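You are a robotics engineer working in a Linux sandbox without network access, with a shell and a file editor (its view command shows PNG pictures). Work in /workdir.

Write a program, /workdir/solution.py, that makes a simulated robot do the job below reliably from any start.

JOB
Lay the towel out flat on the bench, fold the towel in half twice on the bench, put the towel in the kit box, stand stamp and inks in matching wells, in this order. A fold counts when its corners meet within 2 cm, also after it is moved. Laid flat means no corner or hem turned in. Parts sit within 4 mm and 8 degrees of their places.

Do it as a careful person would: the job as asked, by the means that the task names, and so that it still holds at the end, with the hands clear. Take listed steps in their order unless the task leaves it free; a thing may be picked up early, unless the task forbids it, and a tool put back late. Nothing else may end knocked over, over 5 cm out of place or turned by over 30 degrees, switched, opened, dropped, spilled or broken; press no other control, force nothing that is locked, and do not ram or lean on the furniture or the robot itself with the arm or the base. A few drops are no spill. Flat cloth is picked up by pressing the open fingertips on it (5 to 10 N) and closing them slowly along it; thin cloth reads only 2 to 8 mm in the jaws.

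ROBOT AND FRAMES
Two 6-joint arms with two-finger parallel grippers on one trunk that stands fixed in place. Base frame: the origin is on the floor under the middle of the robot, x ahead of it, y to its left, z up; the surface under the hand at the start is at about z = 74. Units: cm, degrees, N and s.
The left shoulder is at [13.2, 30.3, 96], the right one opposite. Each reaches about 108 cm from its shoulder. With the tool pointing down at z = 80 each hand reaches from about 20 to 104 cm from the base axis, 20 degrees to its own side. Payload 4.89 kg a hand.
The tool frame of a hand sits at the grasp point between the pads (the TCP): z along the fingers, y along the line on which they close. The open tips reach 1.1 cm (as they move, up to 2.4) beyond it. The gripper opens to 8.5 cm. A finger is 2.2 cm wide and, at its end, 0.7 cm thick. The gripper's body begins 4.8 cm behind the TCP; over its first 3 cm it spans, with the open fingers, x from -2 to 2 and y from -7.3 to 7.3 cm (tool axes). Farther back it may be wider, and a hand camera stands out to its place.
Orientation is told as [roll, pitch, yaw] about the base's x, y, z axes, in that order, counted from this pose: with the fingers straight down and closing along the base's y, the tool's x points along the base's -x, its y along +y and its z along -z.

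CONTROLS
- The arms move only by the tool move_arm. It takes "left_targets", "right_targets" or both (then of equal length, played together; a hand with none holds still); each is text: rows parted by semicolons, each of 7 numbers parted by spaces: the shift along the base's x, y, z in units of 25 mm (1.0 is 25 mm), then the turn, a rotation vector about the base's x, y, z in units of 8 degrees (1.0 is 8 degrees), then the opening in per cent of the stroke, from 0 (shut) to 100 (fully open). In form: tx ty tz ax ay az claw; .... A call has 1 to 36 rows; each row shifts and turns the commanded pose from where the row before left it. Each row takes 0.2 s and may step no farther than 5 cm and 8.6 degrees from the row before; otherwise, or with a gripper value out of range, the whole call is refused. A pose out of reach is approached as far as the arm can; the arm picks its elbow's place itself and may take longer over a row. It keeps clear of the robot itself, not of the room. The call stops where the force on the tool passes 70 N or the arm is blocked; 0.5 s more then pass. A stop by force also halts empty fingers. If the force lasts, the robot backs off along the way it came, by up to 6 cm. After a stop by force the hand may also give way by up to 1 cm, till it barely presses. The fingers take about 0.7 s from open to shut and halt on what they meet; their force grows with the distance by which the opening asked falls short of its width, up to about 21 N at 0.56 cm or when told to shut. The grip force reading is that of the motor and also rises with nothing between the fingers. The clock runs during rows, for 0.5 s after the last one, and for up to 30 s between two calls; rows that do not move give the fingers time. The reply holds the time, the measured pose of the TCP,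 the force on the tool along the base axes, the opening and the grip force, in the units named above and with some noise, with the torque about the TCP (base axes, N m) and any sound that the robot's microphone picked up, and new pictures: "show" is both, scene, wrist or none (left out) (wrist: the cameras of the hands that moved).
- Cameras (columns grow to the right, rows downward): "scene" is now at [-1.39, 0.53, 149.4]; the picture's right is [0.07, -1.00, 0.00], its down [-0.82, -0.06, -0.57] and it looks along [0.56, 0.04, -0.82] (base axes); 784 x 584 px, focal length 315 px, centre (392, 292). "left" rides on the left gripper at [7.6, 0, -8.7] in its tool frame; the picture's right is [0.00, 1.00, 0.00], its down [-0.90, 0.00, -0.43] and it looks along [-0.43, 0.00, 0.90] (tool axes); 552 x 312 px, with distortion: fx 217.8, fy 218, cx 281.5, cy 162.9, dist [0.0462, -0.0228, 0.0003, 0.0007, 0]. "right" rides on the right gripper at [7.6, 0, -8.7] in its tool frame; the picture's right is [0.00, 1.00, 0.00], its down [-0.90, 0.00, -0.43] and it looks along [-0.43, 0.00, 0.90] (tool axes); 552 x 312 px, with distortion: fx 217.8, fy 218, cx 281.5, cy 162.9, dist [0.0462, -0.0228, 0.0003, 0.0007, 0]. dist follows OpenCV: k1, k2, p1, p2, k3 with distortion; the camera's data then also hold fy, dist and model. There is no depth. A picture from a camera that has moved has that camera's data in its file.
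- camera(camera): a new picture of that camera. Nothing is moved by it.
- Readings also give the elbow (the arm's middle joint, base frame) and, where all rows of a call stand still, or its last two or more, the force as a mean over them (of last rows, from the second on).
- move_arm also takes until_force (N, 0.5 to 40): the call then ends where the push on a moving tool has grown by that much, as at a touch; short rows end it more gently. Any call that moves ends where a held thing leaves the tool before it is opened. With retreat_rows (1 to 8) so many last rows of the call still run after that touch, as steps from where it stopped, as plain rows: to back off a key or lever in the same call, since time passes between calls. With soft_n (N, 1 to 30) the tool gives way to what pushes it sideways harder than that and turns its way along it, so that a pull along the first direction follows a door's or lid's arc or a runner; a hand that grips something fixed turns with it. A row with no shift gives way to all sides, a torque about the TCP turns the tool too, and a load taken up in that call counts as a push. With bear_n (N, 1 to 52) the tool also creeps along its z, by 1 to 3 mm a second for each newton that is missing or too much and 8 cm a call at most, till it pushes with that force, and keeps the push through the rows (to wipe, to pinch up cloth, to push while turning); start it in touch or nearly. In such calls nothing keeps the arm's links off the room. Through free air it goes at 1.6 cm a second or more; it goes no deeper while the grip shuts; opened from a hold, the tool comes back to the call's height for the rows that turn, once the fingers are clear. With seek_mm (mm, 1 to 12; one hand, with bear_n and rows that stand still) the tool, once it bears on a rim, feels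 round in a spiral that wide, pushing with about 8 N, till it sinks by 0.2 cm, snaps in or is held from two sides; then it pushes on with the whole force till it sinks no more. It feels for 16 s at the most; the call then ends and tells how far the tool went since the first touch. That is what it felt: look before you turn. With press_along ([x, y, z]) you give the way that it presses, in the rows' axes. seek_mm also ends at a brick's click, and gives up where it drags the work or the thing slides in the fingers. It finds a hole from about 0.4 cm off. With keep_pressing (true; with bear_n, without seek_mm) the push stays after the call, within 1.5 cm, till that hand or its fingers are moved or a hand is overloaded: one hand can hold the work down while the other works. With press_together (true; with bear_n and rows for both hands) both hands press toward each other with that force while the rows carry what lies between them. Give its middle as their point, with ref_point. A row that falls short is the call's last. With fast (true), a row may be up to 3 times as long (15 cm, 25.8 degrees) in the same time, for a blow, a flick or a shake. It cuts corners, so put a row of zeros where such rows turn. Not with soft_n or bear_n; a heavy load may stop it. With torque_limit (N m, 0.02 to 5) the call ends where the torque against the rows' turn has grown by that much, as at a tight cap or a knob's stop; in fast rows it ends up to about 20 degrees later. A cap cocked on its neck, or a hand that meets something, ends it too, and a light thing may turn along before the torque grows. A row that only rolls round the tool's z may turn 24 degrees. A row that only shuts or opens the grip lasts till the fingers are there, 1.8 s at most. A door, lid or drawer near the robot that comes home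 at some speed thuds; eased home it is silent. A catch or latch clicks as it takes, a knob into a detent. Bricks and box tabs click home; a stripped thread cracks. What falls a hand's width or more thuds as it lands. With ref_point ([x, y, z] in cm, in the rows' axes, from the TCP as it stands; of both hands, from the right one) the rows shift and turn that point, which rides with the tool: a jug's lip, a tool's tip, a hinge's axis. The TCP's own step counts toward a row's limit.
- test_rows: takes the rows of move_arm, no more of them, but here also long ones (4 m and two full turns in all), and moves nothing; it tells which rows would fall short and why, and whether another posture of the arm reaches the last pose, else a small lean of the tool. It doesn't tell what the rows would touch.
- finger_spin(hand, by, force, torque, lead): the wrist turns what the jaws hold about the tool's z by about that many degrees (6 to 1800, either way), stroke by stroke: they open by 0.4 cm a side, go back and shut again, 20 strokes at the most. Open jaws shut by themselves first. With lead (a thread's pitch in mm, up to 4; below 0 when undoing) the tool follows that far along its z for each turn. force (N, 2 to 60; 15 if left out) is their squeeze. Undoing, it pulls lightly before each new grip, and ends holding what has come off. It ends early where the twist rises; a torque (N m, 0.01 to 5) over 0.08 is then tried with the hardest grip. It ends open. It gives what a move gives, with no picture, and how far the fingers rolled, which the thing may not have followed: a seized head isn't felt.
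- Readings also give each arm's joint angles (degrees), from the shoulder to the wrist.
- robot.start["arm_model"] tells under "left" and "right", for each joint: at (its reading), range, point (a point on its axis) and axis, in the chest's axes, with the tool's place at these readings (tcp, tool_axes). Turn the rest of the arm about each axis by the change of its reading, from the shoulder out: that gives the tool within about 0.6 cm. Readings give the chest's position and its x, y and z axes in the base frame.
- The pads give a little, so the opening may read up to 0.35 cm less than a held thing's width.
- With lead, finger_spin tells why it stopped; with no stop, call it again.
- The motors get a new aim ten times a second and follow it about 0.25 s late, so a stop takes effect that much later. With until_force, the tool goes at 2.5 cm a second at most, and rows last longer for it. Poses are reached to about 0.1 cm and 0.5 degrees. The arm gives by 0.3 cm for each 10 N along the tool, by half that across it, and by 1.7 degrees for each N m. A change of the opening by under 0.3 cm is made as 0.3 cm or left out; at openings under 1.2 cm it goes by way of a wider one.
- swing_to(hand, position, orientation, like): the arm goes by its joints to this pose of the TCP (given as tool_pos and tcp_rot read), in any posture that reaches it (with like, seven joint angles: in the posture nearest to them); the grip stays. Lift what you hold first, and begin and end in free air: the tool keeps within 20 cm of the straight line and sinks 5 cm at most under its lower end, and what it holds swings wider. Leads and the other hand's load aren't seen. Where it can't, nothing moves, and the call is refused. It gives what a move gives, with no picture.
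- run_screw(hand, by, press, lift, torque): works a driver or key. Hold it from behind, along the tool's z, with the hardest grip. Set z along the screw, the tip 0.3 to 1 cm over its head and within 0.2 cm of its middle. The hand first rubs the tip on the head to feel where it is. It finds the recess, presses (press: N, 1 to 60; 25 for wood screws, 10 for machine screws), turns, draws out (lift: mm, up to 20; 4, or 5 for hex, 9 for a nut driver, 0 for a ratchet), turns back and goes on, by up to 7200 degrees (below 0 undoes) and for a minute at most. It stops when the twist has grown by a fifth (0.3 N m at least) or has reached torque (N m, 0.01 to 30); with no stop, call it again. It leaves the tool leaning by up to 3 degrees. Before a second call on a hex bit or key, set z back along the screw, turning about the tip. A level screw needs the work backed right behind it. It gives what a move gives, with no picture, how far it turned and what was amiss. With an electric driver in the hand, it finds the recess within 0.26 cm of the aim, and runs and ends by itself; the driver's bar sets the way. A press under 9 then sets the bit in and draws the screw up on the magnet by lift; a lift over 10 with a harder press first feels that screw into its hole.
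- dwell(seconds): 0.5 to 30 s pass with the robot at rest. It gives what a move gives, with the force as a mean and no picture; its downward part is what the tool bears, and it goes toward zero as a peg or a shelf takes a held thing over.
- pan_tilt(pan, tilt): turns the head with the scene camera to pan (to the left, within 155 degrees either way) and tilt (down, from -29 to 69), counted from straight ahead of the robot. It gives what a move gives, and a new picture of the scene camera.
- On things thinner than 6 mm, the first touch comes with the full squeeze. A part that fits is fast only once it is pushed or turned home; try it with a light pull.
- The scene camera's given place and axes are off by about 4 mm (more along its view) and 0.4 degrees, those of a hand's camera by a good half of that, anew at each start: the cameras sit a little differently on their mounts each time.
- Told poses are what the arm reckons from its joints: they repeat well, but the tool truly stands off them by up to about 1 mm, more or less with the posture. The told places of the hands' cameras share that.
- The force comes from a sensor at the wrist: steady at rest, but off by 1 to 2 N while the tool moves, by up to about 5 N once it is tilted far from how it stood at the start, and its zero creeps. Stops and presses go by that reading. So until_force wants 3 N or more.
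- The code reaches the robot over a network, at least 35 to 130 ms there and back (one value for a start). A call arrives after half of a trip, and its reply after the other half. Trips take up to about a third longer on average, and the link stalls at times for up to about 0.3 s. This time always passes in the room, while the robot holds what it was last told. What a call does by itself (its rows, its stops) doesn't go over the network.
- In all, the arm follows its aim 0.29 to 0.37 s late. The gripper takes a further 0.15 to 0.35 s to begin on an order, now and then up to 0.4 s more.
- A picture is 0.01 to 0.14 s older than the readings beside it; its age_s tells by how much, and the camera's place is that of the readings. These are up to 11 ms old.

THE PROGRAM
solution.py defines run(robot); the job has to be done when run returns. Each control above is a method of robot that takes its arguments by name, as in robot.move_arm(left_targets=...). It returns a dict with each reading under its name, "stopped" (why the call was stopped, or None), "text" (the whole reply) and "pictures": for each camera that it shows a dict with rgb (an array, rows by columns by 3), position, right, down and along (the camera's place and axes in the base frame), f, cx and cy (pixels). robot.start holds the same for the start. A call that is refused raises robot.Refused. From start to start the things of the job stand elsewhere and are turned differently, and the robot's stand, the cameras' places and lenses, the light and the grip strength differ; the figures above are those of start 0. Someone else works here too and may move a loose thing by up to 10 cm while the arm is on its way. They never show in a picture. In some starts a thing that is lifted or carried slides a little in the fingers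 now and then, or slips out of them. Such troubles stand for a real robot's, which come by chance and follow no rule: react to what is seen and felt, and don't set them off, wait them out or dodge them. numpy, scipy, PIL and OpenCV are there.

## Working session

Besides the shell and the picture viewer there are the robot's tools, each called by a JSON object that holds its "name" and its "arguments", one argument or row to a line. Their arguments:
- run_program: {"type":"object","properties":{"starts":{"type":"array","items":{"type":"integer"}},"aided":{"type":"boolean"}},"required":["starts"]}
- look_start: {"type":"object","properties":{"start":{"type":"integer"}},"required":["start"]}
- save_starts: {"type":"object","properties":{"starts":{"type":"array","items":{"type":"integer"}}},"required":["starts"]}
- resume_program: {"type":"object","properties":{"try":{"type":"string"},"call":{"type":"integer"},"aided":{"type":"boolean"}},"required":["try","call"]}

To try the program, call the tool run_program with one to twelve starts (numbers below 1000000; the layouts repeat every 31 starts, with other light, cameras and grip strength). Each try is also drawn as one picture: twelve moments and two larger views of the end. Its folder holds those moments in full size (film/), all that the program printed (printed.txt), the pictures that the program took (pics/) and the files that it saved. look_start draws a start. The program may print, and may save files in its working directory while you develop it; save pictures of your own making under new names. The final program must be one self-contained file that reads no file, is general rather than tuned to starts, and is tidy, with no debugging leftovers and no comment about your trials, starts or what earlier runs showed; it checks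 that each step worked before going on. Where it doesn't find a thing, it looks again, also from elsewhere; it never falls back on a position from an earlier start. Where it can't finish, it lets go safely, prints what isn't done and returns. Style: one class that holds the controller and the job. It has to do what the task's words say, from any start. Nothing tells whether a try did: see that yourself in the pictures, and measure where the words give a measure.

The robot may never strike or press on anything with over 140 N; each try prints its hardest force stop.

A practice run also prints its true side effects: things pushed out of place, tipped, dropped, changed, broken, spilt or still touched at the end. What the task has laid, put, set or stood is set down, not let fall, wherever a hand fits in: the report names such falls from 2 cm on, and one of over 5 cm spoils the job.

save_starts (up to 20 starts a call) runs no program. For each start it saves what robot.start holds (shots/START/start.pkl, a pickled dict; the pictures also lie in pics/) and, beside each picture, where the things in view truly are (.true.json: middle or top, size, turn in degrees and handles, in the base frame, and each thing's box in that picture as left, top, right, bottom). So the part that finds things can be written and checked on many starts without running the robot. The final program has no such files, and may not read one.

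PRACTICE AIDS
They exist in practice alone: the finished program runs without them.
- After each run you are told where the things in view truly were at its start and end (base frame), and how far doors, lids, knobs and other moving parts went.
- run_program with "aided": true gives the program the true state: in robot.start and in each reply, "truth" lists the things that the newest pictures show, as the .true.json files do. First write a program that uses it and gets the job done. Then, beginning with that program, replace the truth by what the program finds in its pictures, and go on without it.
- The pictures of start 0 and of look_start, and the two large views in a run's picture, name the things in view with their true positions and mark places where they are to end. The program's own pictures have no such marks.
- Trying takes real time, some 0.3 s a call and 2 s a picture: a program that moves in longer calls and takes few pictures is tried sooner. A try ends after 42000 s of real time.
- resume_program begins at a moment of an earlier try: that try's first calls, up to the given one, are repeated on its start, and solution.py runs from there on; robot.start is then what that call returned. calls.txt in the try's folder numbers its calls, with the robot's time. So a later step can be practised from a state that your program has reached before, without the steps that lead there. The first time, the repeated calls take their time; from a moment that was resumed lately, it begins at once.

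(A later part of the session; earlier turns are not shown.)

```bash
cd /workdir && python3 - <<'E'
import cv2,numpy as np,glob
T=[]
for r,idx in (('141_start223',(-6,-5,-1)),('141_start182',(-6,-5,-1))):
    fs=sorted(glob.glob(f'runs/{r}/pics/*.png'))
    for i in idx:
        im=cv2.imread(fs[i])[10:290,130:430]; im=cv2.resize(im,None,fx=1.7,fy=1.7,interpolation=cv2.INTER_CUBIC); cv2.putText(im,r+' '+fs[i].split('/')[-1],(3,14),0,.5,(0,0,255)); T.append(im)
cv2.imwrite('tmp/a.png',np.vstack([np.hstack(T[:3]),np.hstack(T[3:])]))
E
```

```text
(no output)
```

View /workdir/tmp/a.png

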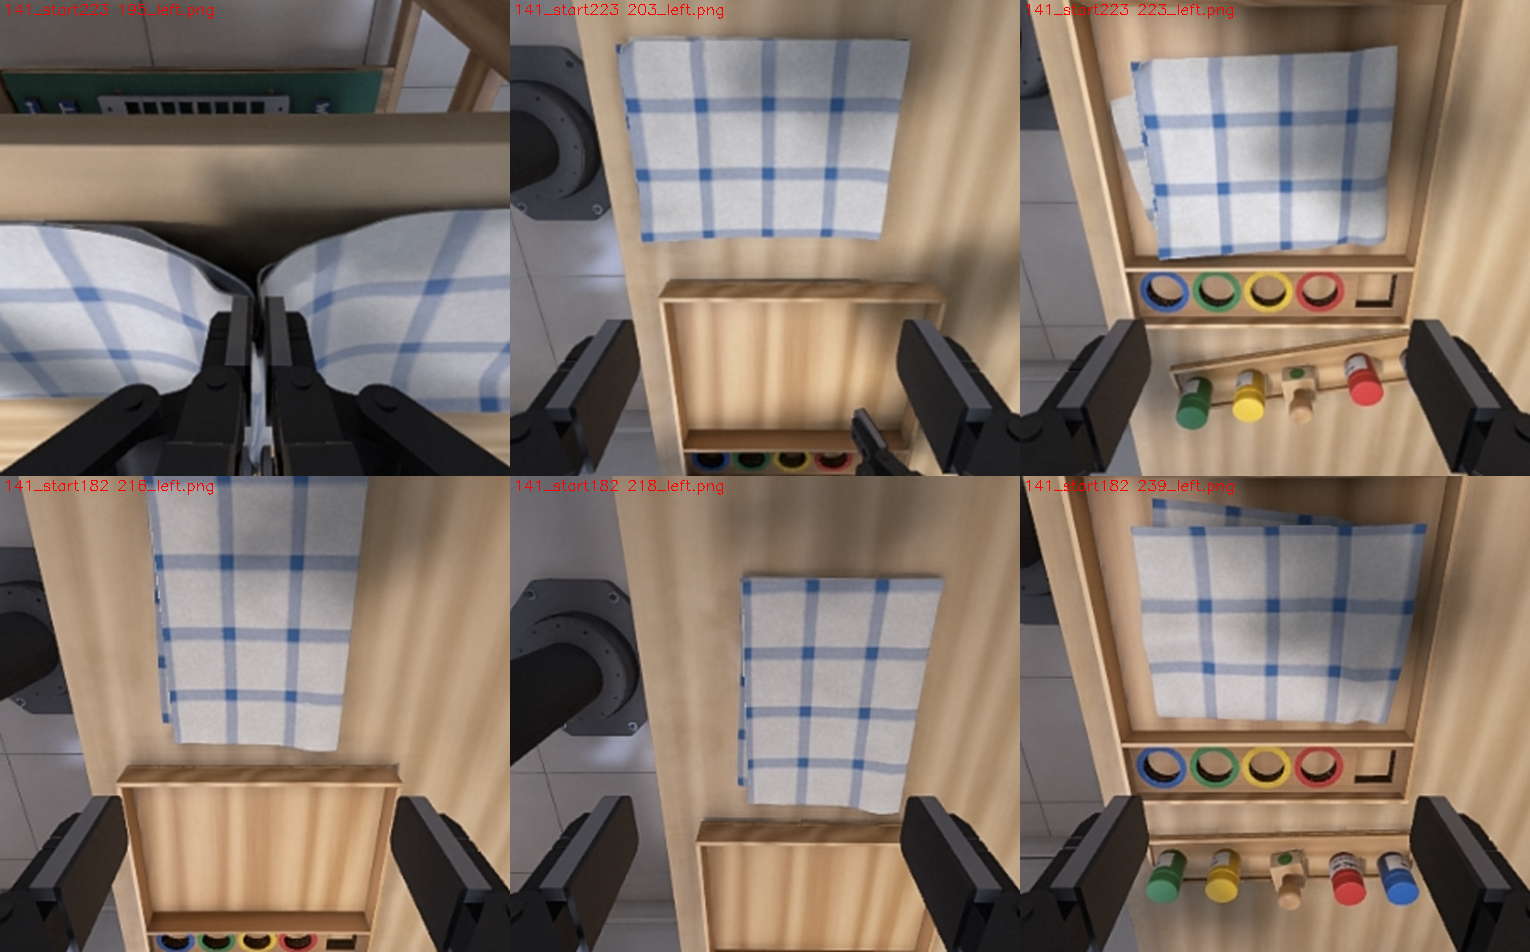

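```bash
cd /workdir && python3 - <<'E'
import sys; sys.path.insert(0,'dev')
from ed import *
sub('00_head.py',"UNDERLAP = {1: 1.4, 2: -0.8, 4: 0.0}    # by how much the lower half is made longer than the upper\n","")
sub('00_head.py',"BAY_REACH = 6.8                 # from the middle of the bay to where the crease is let go","BAY_REACH = 13.1                # from the middle of the bay to where the last crease comes to lie")
sub('60_fold.py',"self.box.bay + BAY_REACH * way, heading=self.heading(way),\n","self.box.bay + (BAY_REACH - CREASE_BITES[4]) * way, heading=self.heading(way),\n")
sub('60_fold.py',"(across > 0)]) - crease.span / 2","(across > 0)]) - HEM_INSET - crease.span / 2")
method('60_fold.py','first_leanings','''
    @staticmethod
    def first_leanings(crease, end, turn):
        """The ways to pinch one end of a crease, with the fingers leaning along it.

        At the strip's hems they had best lean outward, so that their edges bear on both rims.
        """
        wish, slack = (-HEM_LEAN, 14) if crease.layers == 2 and end == crease.hem else (0, 20)
        return [SimpleNamespace(offset=end * crease.span / 2, turn=turn, lean=lean, pinched=lean, tilt=0,
                                cost=((lean - wish) / slack) ** 2, pose=None) for lean in range(-35, 36, 7)]
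''')
sub('60_fold.py',"width=width, depth=depth, sidestep=0.0,","width=width, depth=depth, sidestep=0.0, hem=1,")
sub('60_fold.py',"sidestep=-1.2 * plan.sense)","hem=plan.sense, sidestep=-1.2 * plan.sense)")
method('60_fold.py','pick_up','''
    def pick_up(self, plan, grasp):
        """Bring the hands over a crease and grasp it; the hand at the hems is named last."""
        grips = sorted(plan.holds[0].items(), key=lambda item: item[1].offset * plan.crease.hem)
        stands = {hand: grip.pose for hand, grip in grips}
        self.travel({hand: self.aside(hand, stand) for hand, stand in stands.items()}, opening=RIDGE_OPENING)
        self.go({hand: [self.shifted(stand, z=BENCH_Z + 7)] for hand, stand in stands.items()})
        grasp(stands, plan.crease)
''')
method('60_fold.py','pinch_ridge','''
    def pinch_ridge(self, poses, crease):
        """Press the open fingertips on the cloth and push it up between them."""
        self.go({hand: [self.shifted(pose, z=BENCH_Z + 2.5)] for hand, pose in poses.items()},
                opening=2 * CREASE_BITES[crease.layers])
        self.settle(poses)
        self.stroke(dict.fromkeys(poses, np.zeros(2)), 0.0, RIDGE_FORCE, (4, 9, 3))
''')
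method('60_fold.py','pinch_crease','''
    def pinch_crease(self, poses, crease):
        """Pin all four layers down with one finger, and sweep the crease up to it with the other."""
        way, opening = self.toward(crease.heading), CREASE_BITES[4] + 1.0
        roll = self.roll_over(PAD_THICKNESS, opening)
        poses = {hand: pose + [*opening / 2 * way, 0, 0, *-roll * way] for hand, pose in poses.items()}
        self.go({hand: [self.shifted(pose, z=BENCH_Z + 3)] for hand, pose in poses.items()}, opening=opening)
        self.settle(poses)
        for hand in poses:
            self.stroke({hand: way}, 0.0, RIDGE_FORCE, (4, 9, 3), PAD_THICKNESS)
''')
s=open('dev/z.py').read()
s=s.replace("j.var=int(abs(j.robot.start['pictures']['scene']['position'][0])*100+.5)%len(VARS)","P=j.robot.start['pictures']['scene']['position']; D=np.linalg.norm(np.array(KEYS)-P,axis=1); j.var=int(D.argmin() if D.min()<.03 else abs(P[0])*100+.5)%len(VARS)")
s=s.replace("j.phase in('f2',) and [j.picture(h) for h in w])\ndef _skew","j.phase in('bx',) and [j.picture(h) for h in HANDS])\ndef _skew")
s=s.replace("around('settle',None,lambda j,r,w,*a:j.phase in('f2',) and [j.picture(h) for h in w])\n","")
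s=s.replace("a,b=sorted(HANDS,key=lambda h:poses[h][:2]@j.leftward(way))","a,b=poses")
open('dev/z.py','w').write(s)
open('dev/keys.py','w').write('''import sys,glob,json
K=[]
for s in sys.argv[1:]:
    f=sorted(glob.glob('/workdir/runs/*_start%s/pics/000_scene.json'%s)); K.append(json.load(open(f[-1]))['position'] if f else [0,0,0])
print('KEYS=%r'%K)
''')
open('dev/v.py','w').write("LAX=1.4; FLAT_BY=370\nVARS=[('','CREASE_BITES.update({2:%s,4:%s})'%v) for v in ((2.3,5.3),(2.0,3.8),(2.0,5.3),(2.3,3.8))]\n")
E
python3 dev/keys.py 201 204 208 215 217 120 223 224 187 156 182 108 >> dev/v.py; cat dev/v.py; grep -c "bx" dev/z.py
dev/build.sh dev/harness.py dev/gaps.py dev/x.py && OMP_NUM_THREADS=1 python3 tmp/fake.py 17 && dev/build.sh dev/harness.py dev/gaps.py dev/z.py dev/v.py
```

```text
LAX=1.4; FLAT_BY=370
VARS=[('','CREASE_BITES.update({2:%s,4:%s})'%v) for v in ((2.3,5.3),(2.0,3.8),(2.0,5.3),(2.3,3.8))]
KEYS=[[-0.22, 0.33, 151.11], [-1.1, 0.49, 149.77], [-0.96, 0.75, 149.97], [-0.99, -2.21, 150.33], [-1.4, 0.65, 149.4], [-1.06, 1.16, 149.91], [0.12, 0.57, 151.89], [-1.02, 0.34, 149.86], [-0.78, -0.2, 150.17], [-0.72, 0.23, 150.26], [-0.73, 0.86, 150.2], [-0.24, 0.43, 151.09]]
1
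17 [86,29] 143 11 3.0 | brink[78,26,0] c6.2 s10 3s [0,0][30,10] | brink[85,14,0] c6.5 s-11 4s [7,-21][-20,-10] | wall[85,-11,0] c0.8 s11 1s [-7,0][0,10]
```

{"name": "run_program", "arguments": {
  "starts": [201,204,208,215,217,120,223,224,187,156,182,108],
  "aided": true
}}

```text
start 201: the program ran to its end; ended at 366 s after 149 calls; force stops 0; side effects: none; picture: runs/142_start201/film.png
truly, at the start (base frame, cm): towel middle [83.3, 38.6, 76.4], its own corners [[79.1, 51.1, 74.1], [89.6, 38.6, 74.1], [69.8, 28.1, 74.1], [82.5, 49.4, 75.8]], 16% lying open; bench top [97.3, -24.5, 74.0], turned -90.0 degrees; kit box top [73.8, -16.2, 74.5], turned -90.0 degrees; dot stamp middle [74.3, -44.2, 77.6], turned -176.0 degrees; red ink pot middle [80.9, -43.7, 76.9], turned -86.0 degrees; yellow ink pot middle [67.7, -44.6, 76.9], turned -86.0 degrees; green ink pot middle [61.1, -45.1, 76.9], turned -86.0 degrees; blue ink pot middle [87.5, -43.2, 76.9], turned -86.0 degrees; ink tray middle [74.3, -44.2, 74.5], turned -86.0 degrees; kit box middle [73.8, -19.5, 75.8], turned -90.0 degrees
truly, at the end (base frame, cm): towel middle [69.0, 10.7, 74.4], its own corners [[58.3, 1.6, 74.1], [58.5, 1.8, 75.2], [55.5, 6.8, 74.1], [54.5, 10.3, 74.1]], 29% lying open; bench top [97.3, -24.5, 74.0], turned -90.0 degrees; kit box top [73.8, -16.2, 74.5], turned -90.0 degrees; red ink pot middle [80.9, -43.7, 76.9], turned -86.0 degrees; blue ink pot middle [87.5, -43.2, 76.9], turned -86.0 degrees; kit box middle [73.8, -19.5, 75.8], turned -90.0 degrees; ink tray middle [74.3, -44.2, 74.5], turned -86.0 degrees

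start 204: the program ran to its end; ended at 375 s after 166 calls; force stops 0; side effects: none; picture: runs/142_start204/film.png
truly, at the start (base frame, cm): towel middle [58.1, 75.1, 76.6], its own corners [[51.2, 87.0, 74.1], [63.4, 77.6, 74.1], [46.7, 65.7, 74.1], [54.4, 84.2, 78.3]], 18% lying open; bench top [72.3, 15.5, 74.0], turned -90.0 degrees; kit box top [48.8, 23.8, 74.5], turned -90.0 degrees; dot stamp middle [51.6, -2.9, 77.6], turned -175.0 degrees; red ink pot middle [58.2, -2.4, 76.9], turned -85.0 degrees; yellow ink pot middle [46.3, -4.6, 76.9], turned -68.0 degrees; green ink pot middle [38.4, -4.0, 76.9], turned -85.0 degrees; blue ink pot middle [64.7, -1.9, 76.9], turned -85.0 degrees; ink tray middle [51.6, -2.9, 74.5], turned -85.0 degrees; kit box middle [48.8, 20.5, 75.8], turned -90.0 degrees
truly, at the end (base frame, cm): towel middle [82.0, -1.8, 74.3], its own corners [[70.2, 26.6, 75.2], [70.0, -19.6, 74.6], [103.6, -21.2, 74.9], [67.8, -5.7, 75.4]], 61% lying open; bench top [72.3, 15.5, 74.0], turned -90.0 degrees; kit box top [48.8, 23.8, 74.5], turned -90.0 degrees; dot stamp middle [51.6, -2.9, 77.6], turned -175.0 degrees; red ink pot middle [58.2, -2.4, 76.9], turned -85.0 degrees; yellow ink pot middle [46.3, -4.6, 76.9], turned -68.0 degrees; green ink pot middle [38.4, -4.0, 76.9], turned -85.0 degrees; blue ink pot middle [64.7, -1.9, 76.9], turned -85.0 degrees; kit box middle [48.8, 20.5, 75.8], turned -90.0 degrees; ink tray middle [51.6, -2.9, 74.5], turned -85.0 degrees; yellow t-shirt middle [67.0, -42.5, 76.2], its own corners (two of the hem, then the upper outer ends) [[61.9, -44.8, 74.3], [67.4, -41.9, 74.2], [70.2, -48.7, 74.1], [62.6, -31.0, 74.1]], the middle of its top edge [71.5, -39.0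, 74.2], 22% lying open

start 208: the program ran to its end; ended at 399 s after 180 calls; force stops 0; side effects: none; picture: runs/142_start208/film.png
truly, at the start (base frame, cm): towel middle [74.1, 66.5, 76.9], its own corners [[65.5, 76.5, 74.1], [79.3, 69.9, 74.2], [66.8, 53.8, 74.1], [70.6, 76.8, 79.0]], 16% lying open; bench top [77.3, 10.5, 74.0], turned -90.0 degrees; kit box top [53.8, 18.8, 74.5], turned -90.0 degrees; dot stamp middle [54.7, -8.7, 77.6], turned 175.0 degrees; red ink pot middle [61.3, -9.2, 76.9], turned -95.0 degrees; yellow ink pot middle [48.2, -8.1, 76.9], turned -95.0 degrees; green ink pot middle [41.6, -7.6, 76.9], turned -95.0 degrees; blue ink pot middle [66.9, -8.7, 76.9], turned -12.0 degrees; ink tray middle [54.7, -8.7, 74.5], turned -95.0 degrees; kit box middle [53.8, 15.5, 75.8], turned -90.0 degrees
truly, at the end (base frame, cm): towel middle [89.7, 0.3, 74.1], its own corners [[73.3, 24.6, 74.1], [71.7, -21.9, 75.3], [105.4, -24.5, 75.1], [107.7, 22.8, 74.5]], 99% lying open; bench top [77.3, 10.5, 74.0], turned -90.0 degrees; kit box top [53.8, 18.8, 74.5], turned -90.0 degrees; dot stamp middle [54.7, -8.7, 77.6], turned 175.0 degrees; red ink pot middle [61.3, -9.2, 76.9], turned -95.0 degrees; yellow ink pot middle [48.2, -8.1, 76.9], turned -95.0 degrees; green ink pot middle [41.6, -7.6, 76.9], turned -95.0 degrees; blue ink pot middle [66.9, -8.7, 76.9], turned -12.0 degrees; ink tray middle [54.7, -8.7, 74.5], turned -95.0 degrees; kit box middle [53.8, 15.5, 75.8], turned -90.0 degrees; yellow t-shirt middle [72.0, -47.5, 76.2], its own corners (two of the hem, then the upper outer ends) [[66.9, -49.8, 74.3], [72.4, -46.9, 74.2], [75.2, -53.7, 74.1], [67.6, -36.0, 74.1]], the middle of its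 top edge [76.5, -44.0, 74.2], 22% lying open

start 215: the program ran to its end; ended at 485 s after 226 calls; force stops 0; side effects: none; picture: runs/142_start215/film.png
truly, at the start (base frame, cm): towel middle [75.5, 8.5, 76.5], its own corners [[66.1, 18.9, 74.1], [80.6, 13.0, 74.1], [66.6, -3.4, 74.1], [73.0, 19.3, 76.6]], 18% lying open; bench top [87.3, -54.5, 74.0], turned -90.0 degrees; kit box top [63.8, -46.2, 74.5], turned -90.0 degrees; dot stamp middle [68.6, -71.1, 77.6], turned -175.0 degrees; red ink pot middle [76.4, -71.1, 76.9], turned -84.0 degrees; yellow ink pot middle [62.0, -71.6, 76.9], turned -85.0 degrees; green ink pot middle [55.4, -72.2, 76.9], turned -85.0 degrees; blue ink pot middle [81.7, -70.1, 76.9], turned -85.0 degrees; kit box middle [63.8, -49.5, 75.8], turned -90.0 degrees; ink tray middle [68.6, -71.1, 74.5], turned -85.0 degrees
truly, at the end (base frame, cm): towel middle [71.5, -10.7, 75.3], its own corners [[66.4, -24.3, 75.2], [80.3, -5.6, 74.1], [85.2, 8.5, 76.2], [66.1, -6.6, 74.1]], 31% lying open; bench top [87.3, -54.5, 74.0], turned -90.0 degrees; kit box top [63.8, -46.2, 74.5], turned -90.0 degrees; dot stamp middle [68.6, -71.1, 77.6], turned -175.0 degrees; yellow ink pot middle [62.0, -71.6, 76.9], turned -85.0 degrees; green ink pot middle [55.4, -72.2, 76.9], turned -85.0 degrees; blue ink pot middle [81.7, -70.1, 76.9], turned -85.0 degrees; kit box middle [63.8, -49.5, 75.8], turned -90.0 degrees; ink tray middle [68.6, -71.1, 74.5], turned -85.0 degrees

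start 217: the program ran to its end; ended at 418 s after 166 calls; force stops 0; side effects: none; picture: runs/142_start217/film.png
truly, at the start (base frame, cm): towel middle [58.6, 82.1, 76.2], its own corners [[53.9, 94.4, 74.1], [63.9, 83.2, 74.1], [48.6, 74.0, 74.4], [61.6, 92.4, 74.1]], 18% lying open; bench top [67.3, 15.5, 74.0], turned -90.0 degrees; kit box top [43.8, 23.8, 74.5], turned -90.0 degrees; dot stamp middle [47.8, -0.6, 77.6], turned -175.0 degrees; red ink pot middle [54.4, -0.1, 76.9], turned -85.0 degrees; yellow ink pot middle [41.2, -1.1, 76.9], turned -85.0 degrees; green ink pot middle [34.6, -1.6, 76.9], turned -85.0 degrees; blue ink pot middle [60.9, 0.5, 76.9], turned -85.0 degrees; ink tray middle [47.8, -0.6, 74.5], turned -85.0 degrees; kit box middle [43.8, 20.5, 75.8], turned -90.0 degrees
truly, at the end (base frame, cm): towel middle [73.8, 23.6, 74.3], its own corners [[63.5, 13.8, 74.1], [63.1, 17.2, 76.1], [62.5, 16.7, 74.8], [62.6, 14.7, 74.1]], 28% lying open; bench top [67.3, 15.5, 74.0], turned -90.0 degrees; kit box top [43.8, 23.8, 74.5], turned -90.0 degrees; dot stamp middle [47.8, -0.6, 77.6], turned -175.0 degrees; red ink pot middle [54.4, -0.1, 76.9], turned -85.0 degrees; yellow ink pot middle [41.2, -1.1, 76.9], turned -85.0 degrees; green ink pot middle [34.6, -1.6, 76.9], turned -85.0 degrees; blue ink pot middle [60.9, 0.5, 76.9], turned -85.0 degrees; ink tray middle [47.8, -0.6, 74.5], turned -85.0 degrees; kit box middle [43.8, 20.5, 75.8], turned -90.0 degrees

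start 120: the program ran to its end; ended at 337 s after 144 calls; force stops 0; side effects: none; picture: runs/142_start120/film.png
truly, at the start (base frame, cm): towel middle [68.1, 37.6, 76.2], its own corners [[67.6, 50.8, 74.1], [73.5, 36.9, 74.1], [51.5, 34.9, 74.1], [74.1, 46.7, 74.1]], 20% lying open; bench top [82.3, -19.5, 74.0], turned -90.0 degrees; kit box top [58.8, -11.2, 74.5], turned -90.0 degrees; dot stamp middle [61.0, -39.8, 77.6], turned -78.0 degrees; red ink pot middle [67.8, -39.8, 76.9], turned 178.0 degrees; yellow ink pot middle [53.5, -39.3, 76.9], turned -89.0 degrees; green ink pot middle [46.9, -39.4, 76.9], turned -89.0 degrees; blue ink pot middle [73.7, -39.8, 76.9], turned 107.0 degrees; ink tray middle [60.1, -39.0, 74.5], turned -89.0 degrees; kit box middle [58.8, -14.5, 75.8], turned -90.0 degrees
truly, at the end (base frame, cm): towel middle [54.0, 15.9, 74.6], its own corners [[40.1, 14.7, 74.1], [39.5, 18.5, 74.4], [43.5, 6.3, 74.2], [43.8, 5.8, 74.8]], 31% lying open; bench top [82.3, -19.5, 74.0], turned -90.0 degrees; kit box top [58.8, -11.2, 74.5], turned -90.0 degrees; dot stamp middle [61.0, -39.8, 77.6], turned -78.0 degrees; red ink pot middle [67.8, -39.8, 76.9], turned 178.0 degrees; yellow ink pot middle [53.5, -39.3, 76.9], turned -89.0 degrees; green ink pot middle [46.9, -39.4, 76.9], turned -89.0 degrees; blue ink pot middle [73.7, -39.8, 76.9], turned 107.0 degrees; kit box middle [58.8, -14.5, 75.8], turned -90.0 degrees; ink tray middle [60.1, -39.0, 74.5], turned -89.0 degrees

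start 223: the program ran to its end; ended at 397 s after 162 calls; force stops 0; side effects: none; picture: runs/142_start223/film.png
truly, at the start (base frame, cm): towel middle [79.7, 32.9, 76.8], its own corners [[80.4, 46.1, 74.1], [85.2, 31.4, 74.1], [64.9, 29.6, 74.1], [82.0, 40.7, 78.9]], 17% lying open; bench top [87.3, -24.5, 74.0], turned -90.0 degrees; kit box top [63.8, -16.2, 74.5], turned -90.0 degrees; dot stamp middle [67.1, -43.4, 77.6], turned -81.0 degrees; red ink pot middle [74.3, -41.4, 76.9], turned -80.0 degrees; yellow ink pot middle [61.3, -43.8, 76.9], turned -80.0 degrees; green ink pot middle [54.8, -45.0, 76.9], turned -80.0 degrees; blue ink pot middle [80.8, -40.2, 76.9], turned -80.0 degrees; ink tray middle [67.8, -42.6, 74.5], turned -80.0 degrees; kit box middle [63.8, -19.5, 75.8], turned -90.0 degrees
truly, at the end (base frame, cm): towel middle [63.8, -17.2, 74.9], its own corners [[51.4, -10.0, 74.9], [53.0, -8.6, 74.6], [51.5, -10.0, 74.7], [53.0, -9.1, 76.0]], 25% lying open; bench top [87.3, -24.5, 74.0], turned -90.0 degrees; kit box top [63.8, -16.2, 74.5], turned -90.0 degrees; dot stamp middle [67.1, -43.4, 77.6], turned -81.0 degrees; red ink pot middle [74.3, -41.4, 76.9], turned -80.0 degrees; yellow ink pot middle [61.3, -43.8, 76.9], turned -80.0 degrees; green ink pot middle [54.8, -45.0, 76.9], turned -80.0 degrees; blue ink pot middle [80.8, -40.2, 76.9], turned -80.0 degrees; kit box middle [63.8, -19.5, 75.8], turned -90.0 degrees; ink tray middle [67.8, -42.6, 74.5], turned -80.0 degrees

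start 224: the program ran to its end; ended at 370 s after 147 calls; force stops 0; side effects: none; picture: runs/142_start224/film.png
truly, at the start (base frame, cm): towel middle [60.6, 33.3, 76.6], its own corners [[58.7, 46.6, 74.1], [66.7, 32.7, 74.1], [50.8, 26.0, 74.1], [65.0, 42.6, 76.1]], 16% lying open; bench top [77.3, -24.5, 74.0], turned -90.0 degrees; kit box top [53.8, -16.2, 74.5], turned -90.0 degrees; dot stamp middle [56.8, -43.5, 77.6], turned -176.0 degrees; red ink pot middle [63.4, -43.1, 76.9], turned -86.0 degrees; yellow ink pot middle [50.2, -44.0, 76.9], turned -86.0 degrees; green ink pot middle [43.7, -44.5, 76.9], turned -86.0 degrees; blue ink pot middle [70.0, -42.6, 76.9], turned -86.0 degrees; ink tray middle [56.8, -43.5, 74.5], turned -86.0 degrees; kit box middle [53.8, -19.5, 75.8], turned -90.0 degrees
truly, at the end (base frame, cm): towel middle [51.8, 9.1, 74.8], its own corners [[62.4, -1.6, 74.3], [62.4, 0.0, 74.4], [52.6, -4.3, 74.1], [51.6, -4.2, 74.4]], 29% lying open; bench top [77.3, -24.5, 74.0], turned -90.0 degrees; kit box top [53.8, -16.2, 74.5], turned -90.0 degrees; dot stamp middle [56.8, -43.5, 77.6], turned -176.0 degrees; red ink pot middle [63.4, -43.1, 76.9], turned -86.0 degrees; yellow ink pot middle [50.2, -44.0, 76.9], turned -86.0 degrees; green ink pot middle [43.7, -44.5, 76.9], turned -86.0 degrees; blue ink pot middle [70.0, -42.6, 76.9], turned -86.0 degrees; ink tray middle [56.8, -43.5, 74.5], turned -86.0 degrees; kit box middle [53.8, -19.5, 75.8], turned -90.0 degrees

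start 187: the program ran to its end; ended at 403 s after 165 calls; force stops 0; side effects: none; picture: runs/142_start187/film.png
truly, at the start (base frame, cm): towel middle [75.6, 25.4, 76.8], its own corners [[71.7, 38.5, 74.1], [82.8, 27.7, 74.1], [62.9, 14.8, 74.1], [74.1, 34.4, 78.4]], 15% lying open; bench top [82.3, -29.5, 74.0], turned -90.0 degrees; kit box top [58.8, -21.2, 74.5], turned -90.0 degrees; dot stamp middle [59.9, -47.3, 77.6], turned -177.0 degrees; red ink pot middle [66.5, -47.0, 76.9], turned -87.0 degrees; yellow ink pot middle [53.4, -47.7, 76.9], turned -87.0 degrees; green ink pot middle [46.8, -48.0, 76.9], turned -87.0 degrees; blue ink pot middle [73.1, -46.6, 76.9], turned -87.0 degrees; kit box middle [58.8, -24.5, 75.8], turned -90.0 degrees; ink tray middle [59.9, -47.3, 74.5], turned -87.0 degrees
truly, at the end (base frame, cm): towel middle [59.7, -21.7, 74.9], its own corners [[49.3, -12.6, 74.6], [49.6, -12.3, 75.7], [47.7, -13.6, 74.8], [49.6, -12.5, 74.9]], 26% lying open; bench top [82.3, -29.5, 74.0], turned -90.0 degrees; kit box top [58.8, -21.2, 74.5], turned -90.0 degrees; dot stamp middle [59.9, -47.3, 77.6], turned -177.0 degrees; red ink pot middle [66.5, -47.0, 76.9], turned -87.0 degrees; yellow ink pot middle [53.4, -47.7, 76.9], turned -87.0 degrees; green ink pot middle [46.8, -48.0, 76.9], turned -87.0 degrees; blue ink pot middle [73.1, -46.6, 76.9], turned -87.0 degrees; kit box middle [58.8, -24.5, 75.8], turned -90.0 degrees; ink tray middle [59.9, -47.3, 74.5], turned -87.0 degrees

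start 156: the program ran to its end; ended at 343 s after 136 calls; force stops 0; side effects: none; picture: runs/142_start156/film.png
truly, at the start (base frame, cm): towel middle [75.6, 25.4, 76.8], its own corners [[71.7, 38.5, 74.1], [82.8, 27.7, 74.1], [62.9, 14.8, 74.1], [74.1, 34.4, 78.4]], 15% lying open; bench top [82.3, -29.5, 74.0], turned -90.0 degrees; kit box top [58.8, -21.2, 74.5], turned -90.0 degrees; dot stamp middle [59.9, -47.3, 77.6], turned -177.0 degrees; red ink pot middle [66.5, -47.0, 76.9], turned -87.0 degrees; yellow ink pot middle [53.4, -47.7, 76.9], turned -87.0 degrees; green ink pot middle [46.8, -48.0, 76.9], turned -87.0 degrees; blue ink pot middle [73.1, -46.6, 76.9], turned -87.0 degrees; kit box middle [58.8, -24.5, 75.8], turned -90.0 degrees; ink tray middle [59.9, -47.3, 74.5], turned -87.0 degrees
truly, at the end (base frame, cm): towel middle [54.5, 1.6, 74.9], its own corners [[47.0, 8.1, 74.1], [43.5, 11.4, 74.1], [39.6, 1.3, 74.2], [39.6, -0.8, 74.1]], 29% lying open; bench top [82.3, -29.5, 74.0], turned -90.0 degrees; kit box top [58.8, -21.2, 74.5], turned -90.0 degrees; dot stamp middle [59.9, -47.3, 77.6], turned -177.0 degrees; red ink pot middle [66.5, -47.0, 76.9], turned -87.0 degrees; yellow ink pot middle [53.4, -47.7, 76.9], turned -87.0 degrees; green ink pot middle [46.8, -48.0, 76.9], turned -87.0 degrees; blue ink pot middle [73.1, -46.6, 76.9], turned -87.0 degrees; kit box middle [58.8, -24.5, 75.8], turned -90.0 degrees; ink tray middle [59.9, -47.3, 74.5], turned -87.0 degrees

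start 182: the program ran to its end; ended at 443 s after 180 calls; force stops 0; side effects: none; picture: runs/142_start182/film.png
truly, at the start (base frame, cm): towel middle [68.1, 37.6, 76.2], its own corners [[67.6, 50.8, 74.1], [73.5, 36.9, 74.1], [51.5, 34.9, 74.1], [74.1, 46.7, 74.1]], 20% lying open; bench top [82.3, -19.5, 74.0], turned -90.0 degrees; kit box top [58.8, -11.2, 74.5], turned -90.0 degrees; dot stamp middle [61.0, -39.8, 77.6], turned -78.0 degrees; red ink pot middle [67.8, -39.9, 76.9], turned 178.0 degrees; yellow ink pot middle [53.5, -39.3, 76.9], turned -89.0 degrees; green ink pot middle [46.9, -39.4, 76.9], turned -89.0 degrees; blue ink pot middle [73.7, -39.8, 76.9], turned 107.0 degrees; kit box middle [58.8, -14.5, 75.8], turned -90.0 degrees; ink tray middle [60.1, -39.1, 74.5], turned -89.0 degrees
truly, at the end (base frame, cm): towel middle [58.6, -11.6, 75.0], its own corners [[48.7, -1.7, 74.9], [48.6, -3.8, 76.1], [47.7, -4.0, 75.0], [47.9, -1.8, 75.2]], 26% lying open; bench top [82.3, -19.5, 74.0], turned -90.0 degrees; kit box top [58.8, -11.2, 74.5], turned -90.0 degrees; dot stamp middle [61.0, -39.8, 77.6], turned -78.0 degrees; red ink pot middle [67.8, -39.9, 76.9], turned 178.0 degrees; yellow ink pot middle [53.5, -39.3, 76.9], turned -89.0 degrees; green ink pot middle [46.9, -39.4, 76.9], turned -89.0 degrees; blue ink pot middle [73.7, -39.8, 76.9], turned 107.0 degrees; kit box middle [58.8, -14.5, 75.8], turned -90.0 degrees; ink tray middle [60.1, -39.1, 74.5], turned -89.0 degrees

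start 108: the program ran to its end; ended at 464 s after 196 calls; force stops 0; side effects: none; picture: runs/142_start108/film.png
truly, at the start (base frame, cm): towel middle [83.3, 38.6, 76.4], its own corners [[79.1, 51.1, 74.1], [89.6, 38.6, 74.1], [69.8, 28.1, 74.1], [82.5, 49.4, 75.8]], 16% lying open; bench top [97.3, -24.5, 74.0], turned -90.0 degrees; kit box top [73.8, -16.2, 74.5], turned -90.0 degrees; dot stamp middle [74.3, -44.2, 77.6], turned -176.0 degrees; red ink pot middle [80.9, -43.7, 76.9], turned -86.0 degrees; yellow ink pot middle [67.7, -44.6, 76.9], turned -86.0 degrees; green ink pot middle [61.1, -45.1, 76.9], turned -86.0 degrees; blue ink pot middle [87.5, -43.2, 76.9], turned -86.0 degrees; ink tray middle [74.3, -44.2, 74.5], turned -86.0 degrees; kit box middle [73.8, -19.5, 75.8], turned -90.0 degrees
truly, at the end (base frame, cm): towel middle [72.8, -13.1, 75.2], its own corners [[62.3, -22.5, 74.8], [63.5, -23.2, 74.8], [60.8, -10.7, 78.3], [59.9, -11.2, 77.5]], 28% lying open; bench top [97.3, -24.5, 74.0], turned -90.0 degrees; kit box top [73.8, -16.2, 74.5], turned -90.0 degrees; dot stamp middle [74.3, -44.2, 77.6], turned -176.0 degrees; red ink pot middle [80.9, -43.7, 76.9], turned -86.0 degrees; yellow ink pot middle [67.7, -44.6, 76.9], turned -86.0 degrees; green ink pot middle [61.1, -45.1, 76.9], turned -86.0 degrees; blue ink pot middle [87.5, -43.2, 76.9], turned -86.0 degrees; kit box middle [73.8, -19.5, 75.8], turned -90.0 degrees; ink tray middle [74.3, -44.2, 74.5], turned -86.0 degrees
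```

```bash
cd /workdir && bash dev/k.sh 142
```

```text
== 108
VAR 3
FLAT 125 256
PLAN brink [79.3, 25.2, -0.1]>[73,23,0] c3.0 sense 1/0 span 42.8 drop 14.8 [-90,0,0,30] [-90,0,0,20]
K f1.see 154 [[0.2,-0.8,0.5],[0.1,-0.4,0.1]] | 0.8/1.0 | top 1.1 w 8.53 8.53
PLAN brink [65.4, 23.0, 90.2]>[80,9,0] c1.8 sense -1/-1 span 14.0 drop 21.6 [-90,7,7,-20] [-90,-21,-21,-20]
K f2.start 155 len 0.1 -0.3 0.3 -0.5 out -0.0 0.1 -0.1 -0.3 at 23.6 16.1 z 0.7 0.6 0.2 0.7 | 47.7/47.7 | top 1.1 w 8.53 8.53
LIFTED 163 right 0.41 0.41
K f2.pin 163 len 0.1 -0.2 0.2 -0.6 out 0.0 0.0 -0.0 -0.3 at 21.1 16.0 z 0.7 0.6 0.2 0.7 | 42.4/42.4 | top 6.2 w 0.41 0.41
K f2.hang 165 len -0.9 0.1 -0.1 -1.1 out 0.5 -0.1 0.1 0.5 at 22.7 15.6 | 2.5/2.5 | top 25.0 w 0.41 0.41
K f2.see 170 len -0.6 -0.1 0.1 -0.9 out 0.3 -0.2 0.1 0.3 at 22.2 16.3 z 0.0 0.0 0.5 1.0 | 1.0/1.4 | top 1.4 w 8.53 4.99
PLAN wall [78.1, 9.0, -0.8]>[83,-16,0] c0.7 sense 1/1 span 13.2 drop 20.5 [-90,-7,-7,0] [90,0,0,10]
K bx.pin 184 len -0.7 -0.1 0.1 -0.9 out 0.4 -0.1 0.1 0.4 at 19.9 16.2 z 0.0 0.0 0.5 1.1 | 1.0/1.4 | top 2.2 w 0.87 1.19
K bx.hang 186 len -3.8 0.1 -0.1 -5.6 out 3.6 -0.8 0.8 3.3 at 25.9 12.3 | 12.9/13.4 | top 27.8 w 0.35 1.16
K bx.see 196 len -1.9 0.5 -0.5 -3.1 out 1.0 -0.2 0.2 1.7 at 22.6 13.9 z 0.7 3.4 4.2 0.7 | 12.8/13.3 | top 6.2 w 8.53 8.53
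ERR 196 truly bad
== 120
VAR 1
FLAT 97 195
PLAN brink [63.3, 33.3, 0.7]>[59,31,0] c3.1 sense 1/0 span 42.9 drop 14.9 [-90,0,0,30] [-90,0,0,30]
K f1.see 126 [[0.4,-0.5,0.9],[0.2,0.0,0.2]] | 0.6/1.1 | top 1.0 w 8.53 8.53
PLAN brink [51.0, 31.0, 90.2]>[66,14,0] c1.6 sense -1/-1 span 14.1 drop 21.8 [-90,7,7,-30] [-90,-21,-21,-30]
K f2.start 127 len -0.4 -0.4 0.4 -0.1 out -0.2 0.0 -0.0 -0.4 at 23.7 16.4 z 0.2 0.0 0.0 0.9 | 47.4/47.4 | top 1.0 w 8.53 8.53
LIFTED 135 right 0.24 0.36
K f2.pin 135 len -0.3 -0.3 0.3 -0.2 out 0.1 0.2 -0.2 -0.6 at 21.2 16.0 z 0.2 0.0 0.0 0.9 | 42.5/42.5 | top 6.0 w 0.36 0.24
K f2.hang 137 len -3.2 -1.2 1.2 -3.4 out 3.2 2.4 -2.4 4.3 at 25.0 12.1 | 15.3/15.4 | top 25.3 w 0.4 0.24
K f2.see 144 len -3.7 0.3 -0.3 -4.0 out 5.1 1.9 -1.9 5.6 at 25.8 11.2 z 0.1 0.3 0.0 0.7 | 13.4/13.4 | top 2.6 w 8.53 5.04
ERR 144 truly bad
== 156
VAR 1
FLAT 91 193
PLAN brink [66.1, 17.9, -2.0]>[58,19,0] c3.0 sense 1/0 span 43.2 drop 14.9 [-90,0,0,30] [-90,0,0,30]
K f1.see 120 [[0.2,0.9,0.3],[-0.0,0.6,0.1]] | 0.9/1.0 | top 0.9 w 8.53 8.47
PLAN brink [50.9, 19.0, 89.4]>[65,4,0] c1.7 sense 1/1 span 14.2 drop 21.9 [-90,-14,-14,30] [90,0,0,30]
K f2.start 121 len 0.1 -0.5 0.5 -0.4 out 0.3 0.2 -0.2 -0.4 at 23.7 16.4 z 0.1 0.0 0.0 0.3 | 48.0/48.0 | top 0.9 w 8.53 8.47
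LIFTED 129 left 0.29 0.32
K f2.pin 129 len -0.0 -0.5 0.5 -0.5 out 0.5 0.3 -0.3 -0.3 at 21.3 16.0 z 0.1 0.0 0.0 0.3 | 43.2/43.2 | top 6.1 w 0.29 0.32
K f2.hang 131 len -3.8 -0.3 0.3 -4.2 out 3.6 -0.4 0.4 4.2 at 26.1 11.5 | 10.5/11.5 | top 25.3 w 0.23 0.35
K f2.see 136 len -7.4 0.0 0.0 -3.9 out 0.4 1.1 -1.0 3.7 at 25.8 12.3 z 0.0 0.0 0.1 0.0 | 12.8/12.8 | top 3.9 w 8.53 5.05
ERR 136 truly bad
== 182
VAR 2
FLAT 107 229
PLAN brink [67.3, 30.7, 2.6]>[58,33,0] c3.2 sense 1/0 span 43.0 drop 14.9 [-90,0,0,30] [-90,0,0,30]
K f1.see 136 [[0.2,0.3,1.0],[0.1,-0.2,0.2]] | 0.4/1.1 | top 1.1 w 8.52 8.47
PLAN wall [50.8, 33.0, 89.8]>[59,25,90] c3.4 sense 1/1 span 14.1 drop 21.7 [-90,7,7,30] [-90,-21,-21,30]
K f2.start 137 len -0.2 0.0 -0.0 -0.3 out -0.0 0.1 -0.1 -0.3 at 23.5 16.3 z 0.2 0.0 0.0 1.0 | 47.1/47.1 | top 1.1 w 8.52 8.47
LIFTED 145 right 0.41 0.36
K f2.pin 145 len -0.3 -0.1 0.1 -0.3 out 0.0 0.2 -0.2 -0.2 at 21.2 15.9 z 0.2 0.0 0.0 1.0 | 42.4/42.4 | top 5.9 w 0.36 0.41
K f2.hang 147 len -0.4 -0.1 0.1 -0.6 out -0.5 -0.2 0.2 0.2 at 22.5 15.5 | 3.4/3.4 | top 28.7 w 0.36 0.41
K f2.see 155 len -1.1 -0.2 0.1 -0.1 out 0.1 -0.2 0.2 0.2 at 21.4 16.4 z 0.0 0.0 0.1 1.4 | 1.2/1.7 | top 1.6 w 8.52 4.99
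PLAN wall [59.0, 21.5, 90.7]>[66,-11,0] c1.3 sense 1/1 span 13.1 drop 18.5 [-90,-7,-7,20] [90,7,7,10]
K bx.pin 169 len -1.0 -0.2 0.2 -0.2 out 0.1 -0.3 0.3 0.2 at 17.5 16.8 z 0.0 0.0 0.1 1.4 | 1.2/1.6 | top 3.6 w 1.01 0.65
K bx.hang 172 len -0.5 -0.0 0.0 -1.3 out 1.5 1.1 -1.1 -0.4 at 20.4 16.5 | 3.0/3.1 | top 27.5 w 0.41 0.55
K bx.see 180 len -0.9 -0.1 0.1 -0.8 out 1.2 1.1 -1.1 -0.9 at 18.7 17.0 z 0.8 1.1 0.9 2.0 | 2.5/2.5 | top 2.9 w 8.52 4.97
== 187
VAR 0
FLAT 96 201
PLAN brink [64.0, 17.0, -6.3]>[58,19,0] c3.1 sense 1/0 span 43.1 drop 14.9 [-90,0,0,30] [-90,0,0,30]
K f1.see 125 [[-0.0,0.3,0.8],[-0.0,0.2,0.2]] | 0.3/0.9 | top 1.1 w 8.51 8.51
PLAN brink [50.4, 18.8, 89.9]>[65,4,0] c1.7 sense 1/1 span 14.2 drop 21.4 [-90,-14,-14,30] [90,0,0,30]
K f2.start 126 len 0.1 -0.1 0.1 -0.2 out -0.2 -0.2 0.2 0.2 at 23.7 16.0 z 0.2 0.0 0.0 0.8 | 47.5/47.5 | top 1.1 w 8.51 8.51
LIFTED 134 left 0.32 0.4
K f2.pin 134 len -0.2 -0.3 0.3 -0.1 out 0.1 -0.0 0.0 0.1 at 21.3 15.9 z 0.2 0.0 0.0 0.9 | 42.7/42.7 | top 6.2 w 0.32 0.4
K f2.hang 136 len -1.2 -0.9 0.9 -1.1 out 1.1 0.7 -0.7 0.8 at 23.0 15.2 | 2.6/3.3 | top 24.7 w 0.29 0.4
K f2.see 141 len -1.0 -1.0 1.0 -0.6 out 1.0 0.7 -0.7 0.5 at 22.9 15.6 z 0.0 0.5 0.2 0.9 | 2.6/2.6 | top 2.2 w 8.51 5.0
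PLAN wall [60.8, 3.7, 2.9]>[67,-21,0] c0.4 sense 1/1 span 13.3 drop 19.4 [-90,-7,-7,20] [90,0,0,20]
K bx.pin 155 len -1.1 -1.0 1.0 -0.7 out 0.9 0.6 -0.6 0.5 at 18.2 17.3 z 0.0 0.5 0.2 1.0 | 2.6/2.6 | top 4.1 w 0.65 0.65
K bx.hang 157 len -0.1 -0.9 0.9 -1.7 out 0.4 0.5 -0.5 1.2 at 19.6 16.6 | 2.8/3.7 | top 28.5 w 0.44 0.65
K bx.see 165 len -0.6 -0.9 0.9 -0.9 out 0.5 0.6 -0.6 0.8 at 17.9 16.9 z 0.5 0.8 0.7 1.6 | 2.3/2.5 | top 2.6 w 8.51 5.04
== 201
VAR 0
FLAT 102 222
PLAN brink [80.9, 24.1, -3.4]>[73,23,0] c3.1 sense 1/0 span 43.1 drop 14.8 [-90,0,0,30] [-90,0,0,20]
K f1.see 131 [[0.4,-0.6,1.6],[0.2,-0.5,0.1]] | 0.7/1.8 | top 1.7 w 8.52 8.48
PLAN brink [65.5, 23.1, 90.7]>[80,9,0] c1.8 sense -1/-1 span 13.8 drop 21.8 [-90,7,7,-20] [-90,-21,-21,-20]
K f2.start 132 len 0.1 -0.4 0.4 -0.2 out 0.1 0.3 -0.3 -0.7 at 23.5 16.2 z 0.1 0.0 0.0 1.6 | 47.5/47.5 | top 1.7 w 8.52 8.48
LIFTED 140 right 0.23 0.4
K f2.pin 140 len -0.2 -0.5 0.5 -0.3 out 0.3 0.2 -0.2 -0.6 at 21.4 15.5 z 0.1 0.0 0.0 1.6 | 43.1/43.1 | top 6.3 w 0.4 0.23
K f2.hang 142 len -3.9 0.2 -0.2 -3.9 out 5.7 -0.1 0.1 5.7 at 25.6 10.2 | 9.2/10.1 | top 25.2 w 0.4 0.23
K f2.see 149 len -3.3 0.5 -0.5 -3.5 out 5.6 -0.4 0.4 5.4 at 25.3 10.3 z 0.0 0.0 0.0 1.1 | 9.5/9.5 | top 2.7 w 8.48 5.04
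ERR 149 truly bad
== 204
VAR 1
ERR late
== 208
VAR 2
ERR late
== 215
VAR 3
ERR late
== 217
VAR 0
FLAT 119 249
PLAN swing [84.9, 2.3, 0.1]>[70,0,-180] c12.7 sense -1/0 span 43.0 drop 14.9 [-90,0,0,-30] [-90,0,0,-30]
K f1.see 150 [[0.5,-0.5,1.5],[-0.0,-0.1,0.2]] | 0.7/1.7 | top 1.6 w 8.51 8.51
PLAN wall [78.4, -0.2, -90.5]>[83,24,0] c12.3 sense -1/-1 span 14.1 drop 21.5 [90,21,21,-30] [-90,0,-9,10]
K f2.start 151 len 0.2 0.1 -0.1 -0.6 out -0.1 -0.1 0.1 -0.4 at 23.6 16.3 z 0.6 0.4 0.0 1.5 | 47.3/47.3 | top 1.6 w 8.51 8.51
LIFTED 159 right 0.64 0.4
K f2.pin 159 len 0.2 0.1 -0.1 -0.7 out 1.0 1.0 -1.0 -1.4 at 21.1 15.2 z 0.6 0.4 0.0 1.6 | 42.4/42.4 | top 5.8 w 0.4 0.64
K f2.hang 161 len -0.3 0.0 -0.0 -1.2 out 1.7 1.0 -1.0 -1.1 at 22.4 15.0 | 5.3/5.4 | top 28.5 w 0.4 0.48
K f2.see 166 len -0.9 -0.0 0.0 -0.6 out 1.9 1.0 -1.0 -1.5 at 20.7 16.6 z 0.0 0.0 0.7 2.0 | 3.4/4.0 | top 2.1 w 8.51 4.99
ERR 166 truly bad
== 223
VAR 2
FLAT 93 200
PLAN brink [72.2, 22.1, -1.4]>[64,24,0] c1.6 sense 1/0 span 42.9 drop 14.9 [-90,0,0,30] [-90,0,0,30]
K f1.see 122 [[0.2,0.5,1.1],[-0.3,0.4,0.1]] | 0.5/1.2 | top 1.2 w 8.52 8.52
PLAN brink [56.1, 24.2, 90.1]>[70,9,0] c1.2 sense 1/1 span 14.0 drop 21.7 [-90,-21,-21,30] [90,0,0,30]
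K f2.start 123 len 0.3 -0.1 0.1 -0.4 out 0.3 0.0 -0.0 -0.2 at 23.7 16.3 z 0.1 0.0 0.0 1.1 | 47.8/47.8 | top 1.2 w 8.52 8.52
LIFTED 131 left 0.28 0.36
K f2.pin 131 len -0.3 -0.6 0.6 -0.2 out 0.6 0.3 -0.3 -0.3 at 21.4 16.1 z 0.1 0.0 0.0 1.1 | 43.1/43.1 | top 5.9 w 0.28 0.36
K f2.hang 133 len -0.7 -0.9 0.9 -0.6 out 1.3 0.7 -0.7 0.6 at 22.8 15.4 | 2.1/2.7 | top 25.0 w 0.24 0.36
K f2.see 138 len -0.8 -1.1 1.1 -0.1 out 1.3 0.9 -0.9 -0.2 at 22.3 16.4 z 0.0 0.2 0.0 1.4 | 2.9/2.9 | top 1.9 w 8.52 5.04
PLAN wall [66.9, 8.6, 1.3]>[72,-16,0] c0.4 sense 1/1 span 13.4 drop 19.3 [-90,-7,-7,20] [90,0,0,20]
K bx.pin 152 len -0.9 -1.1 1.1 -0.1 out 1.2 0.9 -0.9 -0.3 at 18.3 17.4 z 0.0 0.2 0.0 1.4 | 2.9/2.9 | top 3.4 w 0.8 0.68
K bx.hang 154 len 1.2 -0.7 0.7 -1.0 out -0.9 0.7 -0.7 0.6 at 20.1 16.2 | 2.9/3.7 | top 27.8 w 0.76 0.68
K bx.see 162 len 0.7 -0.8 0.8 -0.8 out -0.7 0.7 -0.7 0.2 at 19.5 15.5 z 0.6 0.5 0.8 1.9 | 2.1/2.2 | top 4.0 w 8.52 4.96
== 224
VAR 3
FLAT 97 201
PLAN swing [70.5, 24.4, 0.3]>[48,24,-180] c4.8 sense -1/0 span 43.1 drop 14.9 [-90,0,0,-10] [-90,0,0,-30]
K f1.see 128 [[-0.3,-0.1,0.2],[0.1,-0.0,0.4]] | 0.3/0.4 | top 0.8 w 8.52 8.48
PLAN wall [55.6, 24.2, -89.3]>[54,20,90] c2.2 sense -1/-1 span 14.2 drop 21.6 [90,-21,-21,-30] [90,0,0,-30]
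K f2.start 129 len 0.0 -0.1 0.1 0.1 out 0.2 -0.1 0.1 -0.0 at 23.6 16.2 z 0.2 0.0 0.0 0.4 | 47.3/47.3 | top 0.8 w 8.52 8.48
LIFTED 137 left 0.24 0.48
K f2.pin 137 len -0.2 0.0 -0.0 -0.3 out 0.2 -0.3 0.3 0.5 at 21.5 15.5 z 0.2 0.2 0.0 0.4 | 43.0/43.0 | top 6.3 w 0.24 0.48
K f2.hang 139 len -3.9 0.1 -0.1 -3.6 out 6.8 -0.5 0.5 6.6 at 25.4 9.6 | 11.7/12.2 | top 29.0 w 0.24 0.48
K f2.see 147 len -4.3 0.0 -0.1 -2.7 out 6.6 -0.5 0.5 6.6 at 23.9 10.4 z 0.3 0.0 0.3 0.2 | 11.6/11.6 | top 3.3 w 8.52 5.0
ERR 147 truly bad
```

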